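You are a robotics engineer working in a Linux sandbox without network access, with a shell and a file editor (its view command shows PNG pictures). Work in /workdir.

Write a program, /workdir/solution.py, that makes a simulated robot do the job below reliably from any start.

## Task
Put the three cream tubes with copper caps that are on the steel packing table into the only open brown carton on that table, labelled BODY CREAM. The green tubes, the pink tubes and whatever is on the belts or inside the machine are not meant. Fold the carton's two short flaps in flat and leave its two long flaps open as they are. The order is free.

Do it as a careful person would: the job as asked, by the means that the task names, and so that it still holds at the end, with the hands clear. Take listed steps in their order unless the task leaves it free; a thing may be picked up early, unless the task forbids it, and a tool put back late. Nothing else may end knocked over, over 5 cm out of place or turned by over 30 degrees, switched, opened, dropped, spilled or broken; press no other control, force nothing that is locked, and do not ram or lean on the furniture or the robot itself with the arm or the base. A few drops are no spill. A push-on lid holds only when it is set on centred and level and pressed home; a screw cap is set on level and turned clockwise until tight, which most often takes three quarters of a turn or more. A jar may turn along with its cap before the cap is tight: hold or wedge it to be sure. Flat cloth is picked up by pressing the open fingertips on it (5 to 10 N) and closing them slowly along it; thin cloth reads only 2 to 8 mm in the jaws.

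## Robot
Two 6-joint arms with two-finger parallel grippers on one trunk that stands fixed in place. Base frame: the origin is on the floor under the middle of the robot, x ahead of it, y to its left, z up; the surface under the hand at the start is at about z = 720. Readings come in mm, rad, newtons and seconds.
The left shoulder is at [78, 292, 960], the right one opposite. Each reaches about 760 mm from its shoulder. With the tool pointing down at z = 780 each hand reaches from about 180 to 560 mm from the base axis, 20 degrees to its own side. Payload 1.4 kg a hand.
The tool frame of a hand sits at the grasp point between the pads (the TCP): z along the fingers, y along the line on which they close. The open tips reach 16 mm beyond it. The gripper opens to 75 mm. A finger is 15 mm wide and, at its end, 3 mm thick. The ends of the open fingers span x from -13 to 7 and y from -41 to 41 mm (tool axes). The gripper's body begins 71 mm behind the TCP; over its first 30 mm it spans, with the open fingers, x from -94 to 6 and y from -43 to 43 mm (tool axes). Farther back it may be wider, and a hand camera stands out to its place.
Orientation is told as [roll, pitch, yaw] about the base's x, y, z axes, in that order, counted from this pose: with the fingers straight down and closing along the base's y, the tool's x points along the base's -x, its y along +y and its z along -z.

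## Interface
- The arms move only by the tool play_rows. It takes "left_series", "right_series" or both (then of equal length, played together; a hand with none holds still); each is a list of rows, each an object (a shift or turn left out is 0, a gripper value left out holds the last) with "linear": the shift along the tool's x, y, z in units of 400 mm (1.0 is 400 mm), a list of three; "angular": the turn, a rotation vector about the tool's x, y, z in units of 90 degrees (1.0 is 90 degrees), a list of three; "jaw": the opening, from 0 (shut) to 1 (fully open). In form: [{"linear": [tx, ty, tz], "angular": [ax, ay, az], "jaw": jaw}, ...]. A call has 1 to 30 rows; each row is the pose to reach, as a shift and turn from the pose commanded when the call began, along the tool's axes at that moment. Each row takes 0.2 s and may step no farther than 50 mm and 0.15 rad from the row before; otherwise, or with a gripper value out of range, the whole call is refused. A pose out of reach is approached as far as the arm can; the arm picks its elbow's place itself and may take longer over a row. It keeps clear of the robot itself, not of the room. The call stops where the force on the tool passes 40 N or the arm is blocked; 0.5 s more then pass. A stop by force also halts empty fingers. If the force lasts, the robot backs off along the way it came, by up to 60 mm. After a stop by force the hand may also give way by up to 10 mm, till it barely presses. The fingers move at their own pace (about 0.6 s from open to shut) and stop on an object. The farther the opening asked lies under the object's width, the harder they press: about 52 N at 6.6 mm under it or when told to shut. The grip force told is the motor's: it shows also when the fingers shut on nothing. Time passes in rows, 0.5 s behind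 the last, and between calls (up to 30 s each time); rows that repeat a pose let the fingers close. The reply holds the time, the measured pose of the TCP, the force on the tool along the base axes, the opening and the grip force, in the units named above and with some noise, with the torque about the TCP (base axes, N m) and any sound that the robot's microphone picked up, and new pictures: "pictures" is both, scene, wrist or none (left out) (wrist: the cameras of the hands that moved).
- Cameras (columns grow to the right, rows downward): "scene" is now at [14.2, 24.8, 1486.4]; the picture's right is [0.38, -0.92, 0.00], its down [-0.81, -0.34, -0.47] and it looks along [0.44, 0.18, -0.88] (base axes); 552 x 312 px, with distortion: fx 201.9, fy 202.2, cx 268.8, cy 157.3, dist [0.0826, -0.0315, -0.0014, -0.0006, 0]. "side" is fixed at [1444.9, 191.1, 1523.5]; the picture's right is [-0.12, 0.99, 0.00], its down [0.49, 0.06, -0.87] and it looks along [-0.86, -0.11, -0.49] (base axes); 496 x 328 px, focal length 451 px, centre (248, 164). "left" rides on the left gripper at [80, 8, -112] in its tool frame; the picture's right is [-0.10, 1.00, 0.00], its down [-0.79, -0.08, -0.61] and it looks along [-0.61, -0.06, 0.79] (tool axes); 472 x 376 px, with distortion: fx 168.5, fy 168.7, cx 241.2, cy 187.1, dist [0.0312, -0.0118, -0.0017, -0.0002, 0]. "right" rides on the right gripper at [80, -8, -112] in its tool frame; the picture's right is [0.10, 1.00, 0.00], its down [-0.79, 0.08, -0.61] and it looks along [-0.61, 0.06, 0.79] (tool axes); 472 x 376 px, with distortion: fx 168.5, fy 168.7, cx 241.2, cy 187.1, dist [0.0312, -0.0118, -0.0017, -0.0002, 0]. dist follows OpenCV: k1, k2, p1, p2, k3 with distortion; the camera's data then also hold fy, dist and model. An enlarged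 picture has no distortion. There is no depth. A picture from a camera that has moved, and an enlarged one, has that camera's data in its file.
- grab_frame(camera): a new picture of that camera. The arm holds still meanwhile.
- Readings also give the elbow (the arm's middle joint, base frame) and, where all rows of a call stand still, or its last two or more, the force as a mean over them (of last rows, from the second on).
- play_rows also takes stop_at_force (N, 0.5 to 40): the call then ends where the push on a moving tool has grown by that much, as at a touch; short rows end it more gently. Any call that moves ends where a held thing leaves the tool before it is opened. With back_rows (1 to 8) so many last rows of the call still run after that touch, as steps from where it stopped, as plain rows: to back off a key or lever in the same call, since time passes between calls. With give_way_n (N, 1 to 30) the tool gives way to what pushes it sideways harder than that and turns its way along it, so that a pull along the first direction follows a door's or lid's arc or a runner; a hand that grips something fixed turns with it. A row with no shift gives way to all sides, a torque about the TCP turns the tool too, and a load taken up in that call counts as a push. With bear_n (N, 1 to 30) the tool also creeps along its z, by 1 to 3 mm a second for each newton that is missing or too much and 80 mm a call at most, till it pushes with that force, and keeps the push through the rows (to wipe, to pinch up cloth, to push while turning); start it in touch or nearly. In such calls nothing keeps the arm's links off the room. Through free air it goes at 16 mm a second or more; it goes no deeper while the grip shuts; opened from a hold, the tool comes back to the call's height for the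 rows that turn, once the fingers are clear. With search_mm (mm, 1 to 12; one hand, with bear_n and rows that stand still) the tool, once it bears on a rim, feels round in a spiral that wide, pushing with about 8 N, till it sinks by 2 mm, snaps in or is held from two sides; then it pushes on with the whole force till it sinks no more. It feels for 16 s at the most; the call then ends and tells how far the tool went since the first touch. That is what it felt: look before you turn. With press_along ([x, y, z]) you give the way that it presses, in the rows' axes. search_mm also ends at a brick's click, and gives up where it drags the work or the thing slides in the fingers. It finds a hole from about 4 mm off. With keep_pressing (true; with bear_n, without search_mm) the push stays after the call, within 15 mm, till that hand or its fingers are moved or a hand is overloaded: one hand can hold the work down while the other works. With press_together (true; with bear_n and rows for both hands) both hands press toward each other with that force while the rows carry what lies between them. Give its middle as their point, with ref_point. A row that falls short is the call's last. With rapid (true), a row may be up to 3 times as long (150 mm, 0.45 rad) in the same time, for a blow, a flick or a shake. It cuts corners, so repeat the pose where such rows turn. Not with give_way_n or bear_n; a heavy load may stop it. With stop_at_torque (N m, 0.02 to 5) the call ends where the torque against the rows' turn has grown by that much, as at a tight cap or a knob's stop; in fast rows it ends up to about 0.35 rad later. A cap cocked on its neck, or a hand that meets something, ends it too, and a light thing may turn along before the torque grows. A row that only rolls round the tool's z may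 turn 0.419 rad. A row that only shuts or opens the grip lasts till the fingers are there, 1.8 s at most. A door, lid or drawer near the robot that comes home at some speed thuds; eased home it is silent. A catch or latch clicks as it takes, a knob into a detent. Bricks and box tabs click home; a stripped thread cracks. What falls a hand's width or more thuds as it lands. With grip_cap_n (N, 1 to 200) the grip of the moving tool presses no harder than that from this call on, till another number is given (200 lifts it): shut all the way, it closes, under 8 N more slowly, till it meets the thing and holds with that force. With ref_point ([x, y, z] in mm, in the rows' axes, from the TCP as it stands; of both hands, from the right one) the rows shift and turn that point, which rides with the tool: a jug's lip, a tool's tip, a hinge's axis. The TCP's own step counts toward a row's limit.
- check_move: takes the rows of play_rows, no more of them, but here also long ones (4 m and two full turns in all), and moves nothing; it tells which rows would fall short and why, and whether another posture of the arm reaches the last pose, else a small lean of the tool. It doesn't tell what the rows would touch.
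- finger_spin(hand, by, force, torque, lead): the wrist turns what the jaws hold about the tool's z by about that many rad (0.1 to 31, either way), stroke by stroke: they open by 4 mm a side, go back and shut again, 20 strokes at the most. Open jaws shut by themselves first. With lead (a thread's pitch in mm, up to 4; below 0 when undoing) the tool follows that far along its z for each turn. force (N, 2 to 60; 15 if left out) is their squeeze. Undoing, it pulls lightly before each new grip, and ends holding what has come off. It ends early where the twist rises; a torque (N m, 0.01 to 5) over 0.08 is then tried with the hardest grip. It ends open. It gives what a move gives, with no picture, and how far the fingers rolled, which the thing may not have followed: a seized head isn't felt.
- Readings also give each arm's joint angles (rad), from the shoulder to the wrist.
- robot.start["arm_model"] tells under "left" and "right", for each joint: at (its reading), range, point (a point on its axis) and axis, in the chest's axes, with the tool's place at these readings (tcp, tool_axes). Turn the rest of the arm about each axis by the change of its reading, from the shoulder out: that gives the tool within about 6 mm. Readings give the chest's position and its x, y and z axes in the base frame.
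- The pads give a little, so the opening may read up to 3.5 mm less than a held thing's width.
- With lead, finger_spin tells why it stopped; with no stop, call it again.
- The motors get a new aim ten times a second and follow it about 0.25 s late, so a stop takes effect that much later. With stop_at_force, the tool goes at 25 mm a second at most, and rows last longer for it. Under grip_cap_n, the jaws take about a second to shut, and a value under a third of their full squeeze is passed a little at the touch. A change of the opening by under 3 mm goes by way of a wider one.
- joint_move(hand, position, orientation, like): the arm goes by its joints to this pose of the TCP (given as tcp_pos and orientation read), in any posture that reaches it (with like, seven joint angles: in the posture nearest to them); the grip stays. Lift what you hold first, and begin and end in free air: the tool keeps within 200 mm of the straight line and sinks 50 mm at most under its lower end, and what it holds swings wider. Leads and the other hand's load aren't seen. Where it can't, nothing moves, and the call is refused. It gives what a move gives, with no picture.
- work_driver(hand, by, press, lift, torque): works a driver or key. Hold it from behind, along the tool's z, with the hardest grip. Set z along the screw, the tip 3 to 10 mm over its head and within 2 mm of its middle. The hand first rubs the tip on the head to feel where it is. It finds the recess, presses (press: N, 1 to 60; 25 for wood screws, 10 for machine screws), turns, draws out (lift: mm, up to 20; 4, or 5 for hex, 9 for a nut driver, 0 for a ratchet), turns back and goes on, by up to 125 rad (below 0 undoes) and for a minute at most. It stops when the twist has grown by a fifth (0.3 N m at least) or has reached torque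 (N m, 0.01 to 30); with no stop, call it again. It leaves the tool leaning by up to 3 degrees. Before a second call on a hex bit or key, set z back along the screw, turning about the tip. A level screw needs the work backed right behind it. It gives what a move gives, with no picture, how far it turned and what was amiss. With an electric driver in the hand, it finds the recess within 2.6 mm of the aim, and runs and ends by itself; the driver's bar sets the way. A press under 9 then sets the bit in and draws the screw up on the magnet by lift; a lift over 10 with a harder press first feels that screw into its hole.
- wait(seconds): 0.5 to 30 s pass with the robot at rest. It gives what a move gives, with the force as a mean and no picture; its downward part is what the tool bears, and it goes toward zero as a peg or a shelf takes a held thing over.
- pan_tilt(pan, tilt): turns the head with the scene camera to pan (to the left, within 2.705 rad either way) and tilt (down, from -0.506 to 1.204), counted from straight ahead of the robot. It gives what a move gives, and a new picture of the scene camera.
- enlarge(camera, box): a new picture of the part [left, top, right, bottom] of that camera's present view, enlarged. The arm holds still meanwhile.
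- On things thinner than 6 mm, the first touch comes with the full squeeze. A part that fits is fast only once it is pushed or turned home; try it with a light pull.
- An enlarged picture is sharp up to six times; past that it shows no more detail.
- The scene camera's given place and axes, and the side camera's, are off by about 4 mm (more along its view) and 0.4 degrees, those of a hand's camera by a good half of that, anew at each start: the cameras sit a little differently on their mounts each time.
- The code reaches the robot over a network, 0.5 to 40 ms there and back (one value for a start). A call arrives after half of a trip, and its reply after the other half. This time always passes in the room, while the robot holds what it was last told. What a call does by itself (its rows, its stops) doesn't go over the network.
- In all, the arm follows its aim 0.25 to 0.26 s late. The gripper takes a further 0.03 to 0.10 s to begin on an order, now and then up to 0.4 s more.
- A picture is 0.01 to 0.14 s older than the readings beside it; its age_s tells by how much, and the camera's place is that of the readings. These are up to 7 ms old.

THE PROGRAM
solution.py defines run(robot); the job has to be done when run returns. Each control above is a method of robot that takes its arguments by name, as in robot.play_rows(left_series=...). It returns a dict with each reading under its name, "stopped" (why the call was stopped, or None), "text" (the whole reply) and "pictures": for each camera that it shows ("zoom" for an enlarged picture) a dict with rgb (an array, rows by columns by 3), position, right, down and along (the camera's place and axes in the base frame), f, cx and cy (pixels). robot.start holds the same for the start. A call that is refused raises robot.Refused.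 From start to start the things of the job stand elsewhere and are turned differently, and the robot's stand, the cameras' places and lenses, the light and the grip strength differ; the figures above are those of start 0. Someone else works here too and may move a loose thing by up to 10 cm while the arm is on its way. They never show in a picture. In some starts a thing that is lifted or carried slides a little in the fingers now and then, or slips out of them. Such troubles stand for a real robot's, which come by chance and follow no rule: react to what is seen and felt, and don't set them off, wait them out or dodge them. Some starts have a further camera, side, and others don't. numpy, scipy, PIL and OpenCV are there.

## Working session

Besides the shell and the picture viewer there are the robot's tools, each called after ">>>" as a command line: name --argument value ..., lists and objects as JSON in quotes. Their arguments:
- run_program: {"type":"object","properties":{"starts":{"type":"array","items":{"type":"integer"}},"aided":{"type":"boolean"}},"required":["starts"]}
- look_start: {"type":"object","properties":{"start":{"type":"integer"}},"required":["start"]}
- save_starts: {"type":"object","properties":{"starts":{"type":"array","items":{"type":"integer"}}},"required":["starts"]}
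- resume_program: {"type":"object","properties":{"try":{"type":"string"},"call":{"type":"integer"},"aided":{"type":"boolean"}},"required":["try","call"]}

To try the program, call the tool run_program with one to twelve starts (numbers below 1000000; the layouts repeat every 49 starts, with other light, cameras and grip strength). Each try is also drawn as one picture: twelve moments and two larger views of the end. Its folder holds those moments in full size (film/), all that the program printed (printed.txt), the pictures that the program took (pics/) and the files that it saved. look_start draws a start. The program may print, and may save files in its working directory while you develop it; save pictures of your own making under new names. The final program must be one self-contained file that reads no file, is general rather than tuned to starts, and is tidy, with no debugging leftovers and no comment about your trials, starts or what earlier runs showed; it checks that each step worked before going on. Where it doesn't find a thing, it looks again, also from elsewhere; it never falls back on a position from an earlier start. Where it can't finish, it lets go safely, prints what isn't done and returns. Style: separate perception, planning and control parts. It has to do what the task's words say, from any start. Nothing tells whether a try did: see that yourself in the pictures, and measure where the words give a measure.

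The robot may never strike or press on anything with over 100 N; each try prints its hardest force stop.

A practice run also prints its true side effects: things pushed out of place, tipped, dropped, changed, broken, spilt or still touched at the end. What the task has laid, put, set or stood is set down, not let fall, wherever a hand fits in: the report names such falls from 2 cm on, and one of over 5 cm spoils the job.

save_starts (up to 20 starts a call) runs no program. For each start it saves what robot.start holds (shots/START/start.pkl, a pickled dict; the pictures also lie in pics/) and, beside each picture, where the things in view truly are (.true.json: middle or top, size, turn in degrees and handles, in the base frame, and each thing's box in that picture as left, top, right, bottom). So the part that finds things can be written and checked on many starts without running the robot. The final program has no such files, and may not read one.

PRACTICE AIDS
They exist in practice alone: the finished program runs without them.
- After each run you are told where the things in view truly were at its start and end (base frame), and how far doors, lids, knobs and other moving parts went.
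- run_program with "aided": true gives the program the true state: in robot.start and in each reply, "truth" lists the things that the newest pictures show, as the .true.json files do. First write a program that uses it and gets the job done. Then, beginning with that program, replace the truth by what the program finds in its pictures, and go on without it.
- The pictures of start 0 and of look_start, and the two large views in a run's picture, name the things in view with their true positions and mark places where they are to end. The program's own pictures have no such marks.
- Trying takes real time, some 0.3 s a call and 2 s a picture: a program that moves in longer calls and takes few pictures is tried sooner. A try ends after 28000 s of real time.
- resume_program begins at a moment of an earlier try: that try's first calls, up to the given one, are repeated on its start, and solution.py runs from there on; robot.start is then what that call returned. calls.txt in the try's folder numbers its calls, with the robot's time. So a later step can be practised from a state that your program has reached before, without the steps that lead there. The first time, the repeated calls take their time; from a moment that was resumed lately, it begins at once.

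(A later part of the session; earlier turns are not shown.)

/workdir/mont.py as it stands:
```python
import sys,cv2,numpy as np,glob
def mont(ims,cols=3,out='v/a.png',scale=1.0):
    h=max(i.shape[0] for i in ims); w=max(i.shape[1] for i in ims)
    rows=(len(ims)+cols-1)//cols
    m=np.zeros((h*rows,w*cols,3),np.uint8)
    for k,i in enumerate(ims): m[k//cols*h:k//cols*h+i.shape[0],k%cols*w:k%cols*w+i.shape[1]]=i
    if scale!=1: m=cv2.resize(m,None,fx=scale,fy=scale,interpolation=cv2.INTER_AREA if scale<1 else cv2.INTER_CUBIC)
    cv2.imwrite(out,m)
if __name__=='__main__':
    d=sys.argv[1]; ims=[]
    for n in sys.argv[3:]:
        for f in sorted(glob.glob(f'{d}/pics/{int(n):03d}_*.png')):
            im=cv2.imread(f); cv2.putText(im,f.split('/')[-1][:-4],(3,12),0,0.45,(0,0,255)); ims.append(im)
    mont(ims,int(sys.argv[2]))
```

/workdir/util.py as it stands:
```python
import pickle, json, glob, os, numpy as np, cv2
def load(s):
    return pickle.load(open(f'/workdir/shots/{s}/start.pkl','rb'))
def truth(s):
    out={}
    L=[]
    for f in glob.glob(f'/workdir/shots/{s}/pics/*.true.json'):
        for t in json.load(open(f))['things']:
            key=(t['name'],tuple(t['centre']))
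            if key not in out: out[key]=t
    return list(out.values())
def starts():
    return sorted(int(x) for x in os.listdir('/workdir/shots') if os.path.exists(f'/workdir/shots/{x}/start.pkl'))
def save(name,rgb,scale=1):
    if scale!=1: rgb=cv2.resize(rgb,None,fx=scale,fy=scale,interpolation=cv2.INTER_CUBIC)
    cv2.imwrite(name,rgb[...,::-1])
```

```bash
cd /workdir; cut -c1-220 runs/012_start0/printed.txt | grep -v "look flap" | sed 's/np.float64//g; s/array//g' | sed -n 14,100p
```

```text
   left t=51.2 p=[ 199.3  519.8 1017.8] lag=[ 0.7  0.2  2.2  0.3 -0.5  0.6] F=[-2.1, -4.3, -3.4] o=0.1  
SCENE [506.  96. 720.] 175.0 [-81.3 -35.  -35.  -35. ] [([430., 348., 731.]), ([ 370., -213.,  731.]), ([ 510., -212.,  731.])] []
PLAN right Transfer(cost=(43.65624178004012), grasp=Grasp(flipped=False, place=(44.44060993814322), pitch=(0.48039944630436776), tilt=(-0.09135312330691894)), cap_end=0, lane=-35)
   right t=63.0 p=[ 376.6 -287.8  835.7] lag=[-2.3  2.7 -3.3  0.8  1.4  0.7] F=[1.1, -1.2, 2.2] o=59.9  
  look far [506.  96. 720.] [-81.3 -35.  -35.  -35. ] [(([109., 320.,  11.]), (7.0))]
   right t=64.5 p=[ 374.8 -274.2  780.5] lag=[-2.9  2.7 -3.4  1.   1.5  0. ] F=[0.3, -1.2, 1.9] o=59.9  
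  look near [506.  96. 720.] [-81.3 -35.  -35.  -35. ] [(([109., 320.,  11.]), (7.0))]
   right t=65.9 p=[ 369.9 -262.6  739.3] lag=[-2.4  2.8 -2.4  0.5  0.9 -0.4] F=[-2.2, -0.4, 1.0] o=59.9  
   right t=67.3 p=[ 369.9 -262.7  739.3] lag=[-2.4  2.9 -2.4  0.5  0.9 -0.2] F=[-1.9, -0.8, 1.7] o=39.3  
  look gripped [506.  96. 720.] [-81.3 -35.  -35.  -35. ] [(([109., 320.,  11.]), (7.0))]
   right t=69.1 p=[ 370.2 -284.4  825.4] lag=[ 4.1 -0.7  7.  -0.1 -2.  -0.2] F=[3.1, 0.5, -3.5] o=39.3  
  look held [506.  96. 720.] [-81.3 -35.  -35.  -35. ] [(([107., 339.,  96.]), (7.0))]
DESCENT 30.89006406394722
   right t=74.5 p=[452.7 105.9 930. ] lag=[ 4.5  2.4  1.2  0.8 -2.3 -0.9] F=[4.1, 4.2, -0.3] o=39.3  
  look hover [506.  96. 720.] [-81.3 -35.  -35.  -35. ] [(([  1.,  -4., 198.]), (3.0))]
   right t=76.3 p=[456.3 110.3 867.3] lag=[ 3.6  1.6  0.5  1.2 -1.2 -0.4] F=[-3.9, -4.6, 0.0] o=39.3  
  look entry [506.  96. 720.] [-81.3 -35.  -35.  -35. ] [(([  1.,  -8., 130.]), (9.0))]
   right t=78.0 p=[458.3 111.4 805.5] lag=[ 4.3  2.5  0.4  2.  -1.3 -0.1] F=[-4.3, -3.6, -0.1] o=39.3  
   right t=78.7 p=[458.3 112.  794.8] lag=[ 4.1  2.   0.7  1.7 -1.   0.2] F=[-8.3, -8.2, -1.4] o=39.3  
   right t=79.6 p=[458.2 112.1 784.6] lag=[ 4.1  1.9  0.5  1.2 -1.  -0.2] F=[3.5, 3.7, -1.9] o=39.3  
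   right t=80.3 p=[458.9 113.2 776.4] lag=[ 3.2  0.9 -1.7  0.7 -0.7  0.1] F=[-9.2, -9.3, 0.0] o=39.3  
   right t=81.0 p=[463.6 115.5 775.2] lag=[ -1.6  -1.3 -10.9  -0.    1.5   0.3] F=[-9.3, -7.2, 2.9] o=39.3  
  look rest [506.  96. 720.] [-81.3 -35.  -35.  -35. ] [(([ -5., -15.,  33.]), (16.0))]
   right t=82.8 p=[463.2 115.9 775.6] lag=[ -1.2  -1.7 -11.3   0.3   1.9   0. ] F=[-0.1, -0.9, -0.3] o=50.2  
  look released [506.  96. 720.] [-81.3 -35.  -35.  -35. ] [(([ -4., -15.,  17.]), (6.0))]
   right t=86.5 p=[457.  107.4 920.4] lag=[ 0.2  0.9 10.8  0.9 -1.9  0.5] F=[2.7, 2.8, -0.3] o=50.2  
  look after [506.  96. 720.] [-81.3 -35.  -35.  -35. ] []
   right t=92.8 p=[ 201.  -522.  1018.5] lag=[-1.   2.   1.5  0.3 -0.7  0.5] F=[1.8, -1.5, 1.2] o=50.2  
SCENE [506.  96. 720.] 175.0 [-81.3 -35.  -35.  -35. ] [([430., 348., 731.]), ([ 510., -212.,  731.])] [([517., 104., 737.])]
PLAN right Transfer(cost=(155.00365161707018), grasp=Grasp(flipped=False, place=(45.38559930030348), pitch=(0.3989562312491004), tilt=(0.004458709099165645)), cap_end=0, lane=35)
OPTS [((155.00365161707018), 1)]
   right t=103.8 p=[ 512.3 -283.2  840.8] lag=[-2.5  2.3 -6.9  0.6  1.5  0.6] F=[-2.3, -0.9, 1.5] o=60.0  
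  look far [506.  96. 720.] [-81.3 -35.  -35.  -35. ] []
   right t=105.3 p=[ 513.3 -272.3  784.4] lag=[-3.4  2.7 -6.4  0.6  1.7 -0.1] F=[-1.1, -1.3, 1.4] o=60.0  
  look near [506.  96. 720.] [-81.3 -35.  -35.  -35. ] [(([-31., 306.,  11.]), (7.0))]
   right t=106.7 p=[ 510.  -262.2  740.3] lag=[-3.4  2.8 -5.9  1.1  1.7 -0.5] F=[-0.6, -0.2, 2.0] o=60.0  
   right t=108.1 p=[ 509.7 -262.   739.9] lag=[-3.1  2.6 -5.5  0.9  1.4  0.3] F=[-3.0, -0.4, 1.6] o=38.8  
  look gripped [506.  96. 720.] [-81.3 -35.  -35.  -35. ] [(([-31., 306.,  11.]), (7.0))]
   right t=109.9 p=[ 504.  -280.3  821.6] lag=[ 5.8 -0.6 12.3  0.6 -2.8  0.6] F=[5.6, 0.8, -3.3] o=38.8  
  look held [506.  96. 720.] [-81.3 -35.  -35.  -35. ] [(([-26., 322.,  92.]), (7.0))]
DESCENT 199.9670165133431
   right t=115.6 p=[445.8  59.9 931.6] lag=[ 3.1  1.9  0.8 -0.2 -2.  -0.7] F=[-9.8, -12.1, -5.3] o=38.7  
  look hover [506.  96. 720.] [-81.3 -35.  -35.  -35. ] [(([  3.,  43., 197.]), (8.0))]
   right t=117.8 p=[449.4  66.8 857.9] lag=[ 4.1  2.5  1.8 -0.1 -2.5 -0.3] F=[-7.6, -11.8, -2.7] o=38.7  
  look entry [506.  96. 720.] [-81.3 -35.  -35.  -35. ] [(([ -1.,  39., 125.]), (4.0))]
   right t=119.3 p=[454.   84.9 801.9] lag=[ 4.2  2.9  1.3  1.9 -1.6 -0.1] F=[1.4, 2.0, -0.4] o=38.7  
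   right t=120.0 p=[456.5  89.5 796.5] lag=[ 1.8  1.  -3.   0.1 -0.5 -0.5] F=[2.3, 4.9, 0.4] o=38.7  
   right t=120.8 p=[454.   90.5 784.8] lag=[ 4.4  2.7 -1.1  1.6 -1.  -0.1] F=[-6.8, -7.7, 0.1] o=38.7  
   right t=121.7 p=[458.4  96.3 782.1] lag=[ 0.1 -0.4 -8.1  0.3  0.1 -0.5] F=[-9.6, -10.2, 0.3] o=38.7  
  look rest [506.  96. 720.] [-81.2 -35.  -35.  -35. ] [(([ -4., -15.,  17.]), (6.0)), (([-6.,  8., 44.]), (12.0))]
   right t=123.5 p=[457.5  96.7 782.8] lag=[ 1.  -0.8 -8.8  0.4  0.2 -0.5] F=[0.1, -0.2, -0.2] o=49.8  
  look released [506.  96. 720.] [-81.2 -35.  -35.  -35. ] [(([ -4., -15.,  17.]), (6.0)), (([-8., 12., 37.]), (15.0))]
   right t=127.1 p=[448.4  62.3 925. ] lag=[ 0.5 -0.5  7.4  1.1 -0.7  0.2] F=[9.0, 11.6, 1.6] o=49.8  
  look after [505.  95. 720.] [-81.2 -34.9 -35.  -35. ] []
   right t=133.5 p=[ 201.  -522.2 1018.6] lag=[-1.   2.2  1.4 -0.3 -0.3 -0.1] F=[0.8, -0.1, -0.7] o=49.8  
SCENE [505.  95. 720.] 176.0 [-81.2 -34.9 -35.  -35. ] [([430., 348., 731.])] [([517., 105., 737.]), ([514.,  57., 737.])]
PLAN left Transfer(cost=(1.1128154016184135), grasp=Grasp(flipped=False, place=(27.83275678881872), pitch=(-0.07205261047441956), tilt=(0.032095533296352195)), cap_end=0, lane=0)
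   left t=139.4 p=[430.  325.1 839.9] lag=[-1.7 -3.8 -4.5 -0.9  0.8  0.2] F=[0.1, 0.6, 2.8] o=59.9  
  look far [505.  95. 720.] [-81.2 -34.9 -35.  -35. ] [(([  92., -247.,   11.]), (7.0))]
   left t=140.9 p=[431.6 321.6 783.3] lag=[-2.5 -2.2 -4.9 -1.1  0.5 -0.2] F=[-0.5, 0.0, 2.1] o=59.9  
  look near [505.  95. 720.] [-81.2 -34.9 -35.  -35. ] [(([  92., -247.,   11.]), (7.0))]
   left t=142.4 p=[427.7 317.  738.5] lag=[-0.4 -1.3 -2.9  0.3  0.6  0.2] F=[-5.3, -0.4, 3.2] o=59.9  
   left t=143.8 p=[428.1 317.1 738.4] lag=[-0.8 -1.4 -2.8  0.3  0.6  0.2] F=[-2.4, 0.0, 1.5] o=42.3  
  look gripped [505.  95. 720.] [-81.2 -34.9 -35.  -35. ] [(([  94., -247.,   11.]), (7.0))]
   left t=145.6 p=[425.1 319.3 829.2] lag=[ 3.2  2.   6.2  0.8 -1.3  0.3] F=[0.2, -0.1, -2.0] o=33.3  ['heard: thud']
  look held [505.  95. 720.] [-81.2 -34.9 -35.  -35. ] [(([  92., -258.,   22.]), (-1.0))]
DESCENT 1.3643468417859639
   left t=147.1 p=[428.1 320.4 833.4] lag=[0. 0. 0. 0. 0. 0.] F=[6.2, 0.9, 0.2] o=0.0 stopped in row 1 (left hand): the held thing left the tool; the commanded pose is now the measured one 
SETBACK the left arm stopped: stopped in row 1 (left hand): the held thing left the tool; the commanded pose is now the measured one
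   left t=151.2 p=[ 200.8  517.8 1016.1] lag=[-0.8  2.2  3.9  1.3 -1.  -0.1] F=[-1.1, -2.4, -3.4] o=0.0  
SCENE [505.  95. 720.] 176.0 [-81.2 -34.9 -35.  -35. ] [([438., 364., 731.])] [([517., 105., 737.]), ([514.,  57., 737.])]
PLAN left Transfer(cost=(0.6969097005640893), grasp=Grasp(flipped=False, place=(30.992515063546964), pitch=(0.007755126730663618), tilt=(0.001194866338824241)), cap_end=0, lane=0)
   left t=157.8 p=[443.7 331.8 841.7] lag=[-2.7 -1.8 -6.1  0.2  1.1  0.3] F=[-0.1, 1.0, 2.3] o=59.8  
  look far [505.  95. 720.] [-81.2 -34.9 -35.  -35. ] [(([  85., -264.,   11.]), (7.0))]
   left t=159.3 p=[443.4 331.2 783.5] lag=[-2.4 -0.7 -4.9 -1.2  1.1 -0.1] F=[-0.6, 0.3, 2.6] o=59.8  
  look near [505.  95. 720.] [-81.2 -34.9 -35.  -35. ] [(([  85., -264.,   11.]), (7.0))]
   left t=160.8 p=[441.9 330.4 741.4] lag=[-3.3 -0.7 -5.7 -0.1  0.9 -0. ] F=[0.5, 0.4, 2.7] o=59.8  
   left t=162.2 p=[441.9 330.4 740.5] lag=[-3.3 -0.7 -4.8 -0.   1.5 -0. ] F=[0.1, 0.8, 1.7] o=41.3  
  look gripped [505.  95. 720.] [-81.2 -34.9 -35.  -35. ] [(([  85., -264.,   11.]), (7.0))]
   left t=164.6 p=[437.4 329.6 829.8] lag=[0. 0. 0. 0. 0. 0.] F=[-0.4, -0.5, 0.1] o=0.0 stopped in row 6 (left hand): the held thing left the tool; the commanded pose is now the measured one 
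SETBACK the left arm stopped: stopped in row 6 (left hand): the held thing left the tool; the commanded pose is now the measured one
   left t=169.0 p=[ 200.8  519.2 1015.2] lag=[-0.8  0.8  4.8  0.4 -1.  -0.4] F=[-0.6, -2.2, -5.2] o=0.0  
SCENE [505.  95. 720.] 176.0 [-81.2 -34.9 -35.  -35. ] [([427., 362., 731.])] [([517., 105., 737.]), ([514.,  57., 737.])]
PLAN left Transfer(cost=(0.7099432135061223), grasp=Grasp(flipped=False, place=(29.75363645212409), pitch=(-0.0028931689024840903), tilt=(0.0023989621938040545)), cap_end=0, lane=0
   left t=175.1 p=[429.7 331.9 841.2] lag=[-1.4 -2.2 -5.7 -0.   1.5  0.3] F=[0.5, 0.6, 1.1] o=60.4  
  look far [505.  95. 720.] [-81.2 -34.9 -35.  -35. ] [(([  96., -261.,   11.]), (7.0))]
   left t=176.7 p=[428.8 330.  781.1] lag=[-0.4 -0.1 -2.6 -0.6  0.  -0.2] F=[-5.0, -0.7, 1.4] o=60.4  
```

View /workdir/runs/012_start0/film.png

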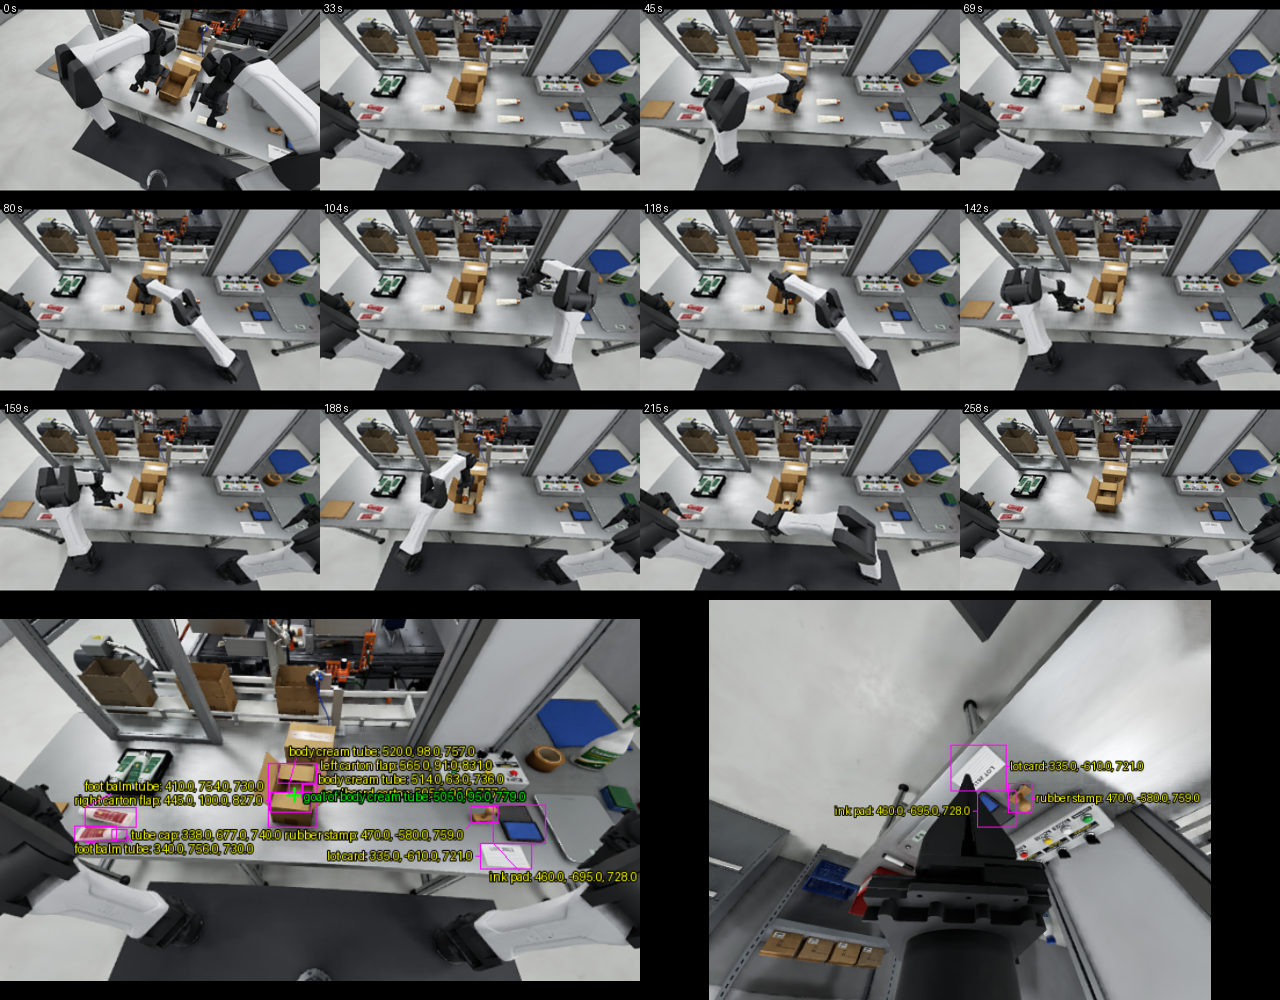

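```bash
cd /workdir; cat > logs.py <<'E'
import pickle,numpy as np,cv2
from mont import mont
def log(run): return pickle.load(open(f'/workdir/runs/{run}/log.pkl','rb'))[0]
def moves(run): return pickle.load(open(f'/workdir/runs/{run}/log.pkl','rb'))[1]
def show(run,idx,cols=4,crop=None,scale=1.0):
    L=log(run); ims=[]
    for i in idx:
        im=np.array(L[i]['pic']['rgb'])[...,::-1].copy()
        if crop: im=im[crop[1]:crop[3],crop[0]:crop[2]].copy()
        cv2.putText(im,f"{i} {L[i]['tag']}",(3,12),0,0.45,(0,0,255)); ims.append(im)
    mont(ims,cols,scale=scale)
E
python3 - <<'E'
from logs import *
L=log('012_start0'); print([(i,e['tag']) for i,e in enumerate(L)])
idx=[i for i,e in enumerate(L) if e['tag'] in('gripped','held')]
show('012_start0',idx,5,(130,60,350,300),1.3)
E
```

```text
[(0, 'head'), (1, 'survey'), (2, 'carton'), (3, 'flap'), (4, 'flap'), (5, 'flap'), (6, 'flap'), (7, 'flap'), (8, 'flap'), (9, 'survey'), (10, 'carton'), (11, 'far'), (12, 'near'), (13, 'gripped'), (14, 'held'), (15, 'hover'), (16, 'entry'), (17, 'rest'), (18, 'released'), (19, 'after'), (20, 'survey'), (21, 'carton'), (22, 'far'), (23, 'near'), (24, 'gripped'), (25, 'held'), (26, 'hover'), (27, 'entry'), (28, 'rest'), (29, 'released'), (30, 'after'), (31, 'survey'), (32, 'carton'), (33, 'far'), (34, 'near'), (35, 'gripped'), (36, 'held'), (37, 'survey'), (38, 'carton'), (39, 'far'), (40, 'near'), (41, 'gripped'), (42, 'survey'), (43, 'carton'), (44, 'far'), (45, 'near'), (46, 'gripped'), (47, 'held'), (48, 'hover'), (49, 'entry'), (50, 'rest'), (51, 'released'), (52, 'after'), (53, 'survey'), (54, 'carton'), (55, 'flap'), (56, 'flap'), (57, 'flap'), (58, 'flap'), (59, 'flap'), (60, 'flap'), (61, 'survey'), (62, 'carton'), (63, 'flap'), (64, 'flap'), (65, 'flap'), (66, 'flap'), (67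, 'flap'), (68, 'flap'), (69, 'survey'), (70, 'carton')]
```

View /workdir/v/a.png

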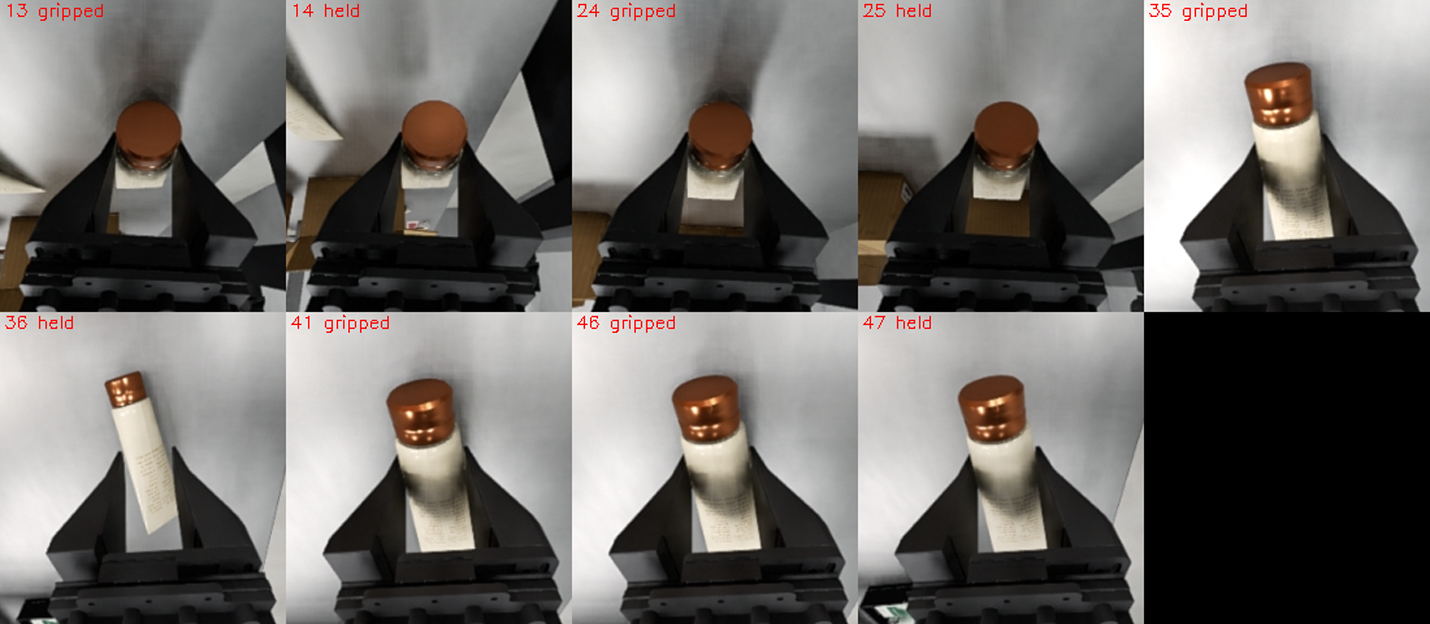

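```bash
cd /workdir; python3 - <<'E'
from logs import *
show('012_start0',[15,16,17,19,26,27,48,49,52,55,58,60,63,66,68,70],4,None,0.85)
E
```

```text
(no output)
```

View /workdir/v/a.png

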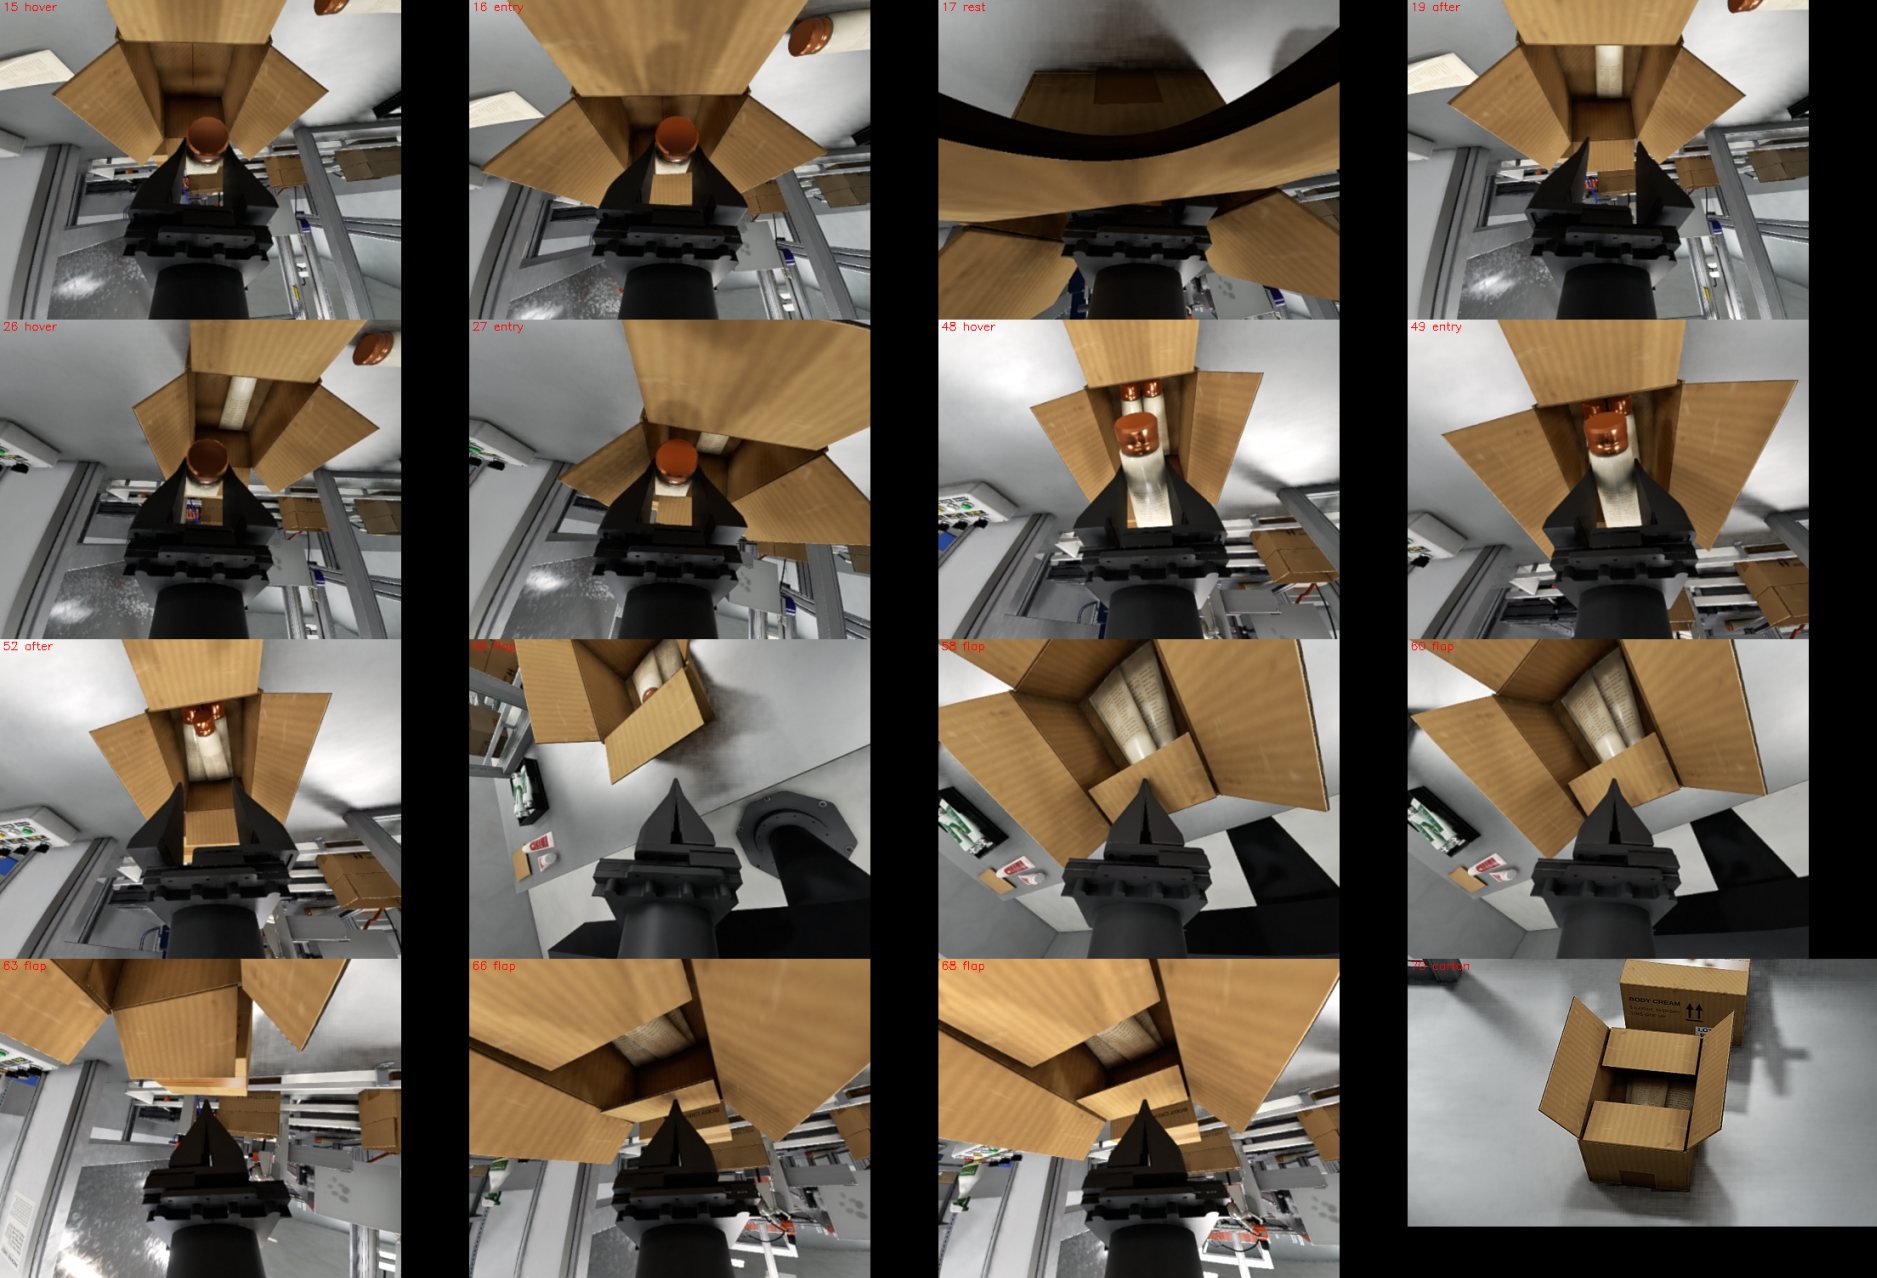

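```bash
cd /workdir; python3 - <<'E'
from logs import *
import util
L=log('012_start0'); M=log('012_start21')
for t in L[2]['truth']:
    if 'carton' in t['name'] or 'cream' in t['name'] or 'cap' in t['name']: print(t)
print({k:(v if k!='rgb' else (type(v),np.array(v).dtype)) for k,v in L[13]['pic'].items()})
print([(i,e['tag']) for i,e in enumerate(M)])
def feat(rgb):
    rgb=np.asarray(rgb,np.float32); rgb=cv2.GaussianBlur(rgb,(0,0),0.7)
    s=rgb.sum(-1,keepdims=True); c=rgb/(s+1e-3)
    ok=(s[...,0]>150)&(rgb.max(-1)<240)&(np.abs(c[...,0]-c[...,2])<0.08)
    w=np.median(c[ok],0); rgb=rgb/w/3; s=rgb.sum(-1)+30
    print(w.round(3))
    return s/3,(rgb[...,0]-rgb[...,2])/s,(rgb[...,0]-rgb[...,1])/s
ims=[]
for e in [L[1],M[1],L[33],M[[i for i,e in enumerate(M) if e['tag']=='near'][0]]]:
    l,w,r=feat(e['pic']['rgb'])
    ims+=[np.array(e['pic']['rgb'])[...,::-1].copy(),cv2.applyColorMap(np.clip(w*255/0.12+40,0,255).astype(np.uint8),cv2.COLORMAP_TURBO),cv2.applyColorMap(np.clip(r*255/0.35+20,0,255).astype(np.uint8),cv2.COLORMAP_TURBO)]
mont(ims,3)
E
```

```text
{'name': 'body cream tube', 'centre': [430.0, 354.0, 730.0], 'size': [56.0, 37.0, 157.0], 'yaw': 0.0, 'tilt': 83, 'foot_top_z': [703.0, 758.0]}
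{'name': 'cardboard carton', 'centre': [506.0, 96.0, 777.0], 'size': [190.0, 142.0, 113.0], 'yaw': 175.0, 'tilt': 0, 'foot_top_z': [720.0, 833.0]}
{'name': 'body cream tube', 'centre': [370.0, -207.0, 730.0], 'size': [56.0, 37.0, 157.0], 'yaw': 0.0, 'tilt': 83, 'foot_top_z': [703.0, 758.0]}
{'name': 'body cream tube', 'centre': [510.0, -206.0, 730.0], 'size': [56.0, 37.0, 157.0], 'yaw': 0.0, 'tilt': 83, 'foot_top_z': [703.0, 758.0]}
{'name': 'left carton flap', 'centre': [618.0, 87.0, 859.0], 'handles': [[631.0, 86.0, 877.0]], 'moves': 'turns', 'axis': [-0.08, -1.0, 0.0], 'pivot': [599.0, 89.0, 831.0], 'now': -35.0, 'shut_open': [90.0, 0.0]}
{'name': 'right carton flap', 'centre': [394.0, 105.0, 859.0], 'handles': [[381.0, 106.0, 877.0]], 'moves': 'turns', 'axis': [0.08, 1.0, 0.0], 'pivot': [413.0, 103.0, 831.0], 'now': -35.0, 'shut_open': [90.0, 0.0]}
{'name': 'tube cap', 'centre': [338.0, 677.0, 740.0], 'size': [34.0, 34.0, 22.0], 'yaw': 178.0, 'tilt': 83, 'foot_top_z': [722.0, 758.0]}
{'name': 'tube cap', 'centre': [370.0, -286.0, 740.0], 'size': [34.0, 34.0, 22.0], 'yaw': 0.0, 'tilt': 83, 'foot_top_z': [722.0, 758.0]}
{'name': 'tube cap', 'centre': [430.0, 275.0, 740.0], 'size': [34.0, 34.0, 22.0], 'yaw': 0.0, 'tilt': 83, 'foot_top_z': [722.0, 758.0]}
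{'position': array([ 383.6, -386.2,  799.4]), 'right': array([-0.9947, -0.0888,  0.0507]), 'down': array([0.0099, 0.4103, 0.9119]), 'along': array([-0.1017,  0.9076, -0.4073]), 'f': 168.5, 'cx': 241.2, 'cy': 187.1, 'fy': 168.7, 'dist': array([ 0.0312, -0.0118, -0.0017, -0.0002,  0.    ]), 'model': 'radial', 'age_s': 0.023, 'rgb': (<class 'numpy.ndarray'>, dtype('uint8'))}
[(0, 'head'), (1, 'survey'), (2, 'carton'), (3, 'far'), (4, 'near'), (5, 'gripped'), (6, 'held'), (7, 'hover'), (8, 'entry'), (9, 'rest'), (10, 'released'), (11, 'after'), (12, 'survey'), (13, 'carton'), (14, 'far'), (15, 'near'), (16, 'gripped'), (17, 'held'), (18, 'hover'), (19, 'entry'), (20, 'rest'), (21, 'released'), (22, 'after'), (23, 'survey'), (24, 'carton'), (25, 'far'), (26, 'near'), (27, 'gripped'), (28, 'held'), (29, 'hover'), (30, 'entry'), (31, 'rest'), (32, 'released'), (33, 'after'), (34, 'survey'), (35, 'carton'), (36, 'flap'), (37, 'flap'), (38, 'flap'), (39, 'flap'), (40, 'flap'), (41, 'flap'), (42, 'survey'), (43, 'carton'), (44, 'flap'), (45, 'flap'), (46, 'flap'), (47, 'flap'), (48, 'flap'), (49, 'flap'), (50, 'survey'), (51, 'carton')]
[0.328 0.336 0.336]
[0.319 0.329 0.352]
[0.336 0.334 0.33 ]
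[0.329 0.331 0.34 ]
```

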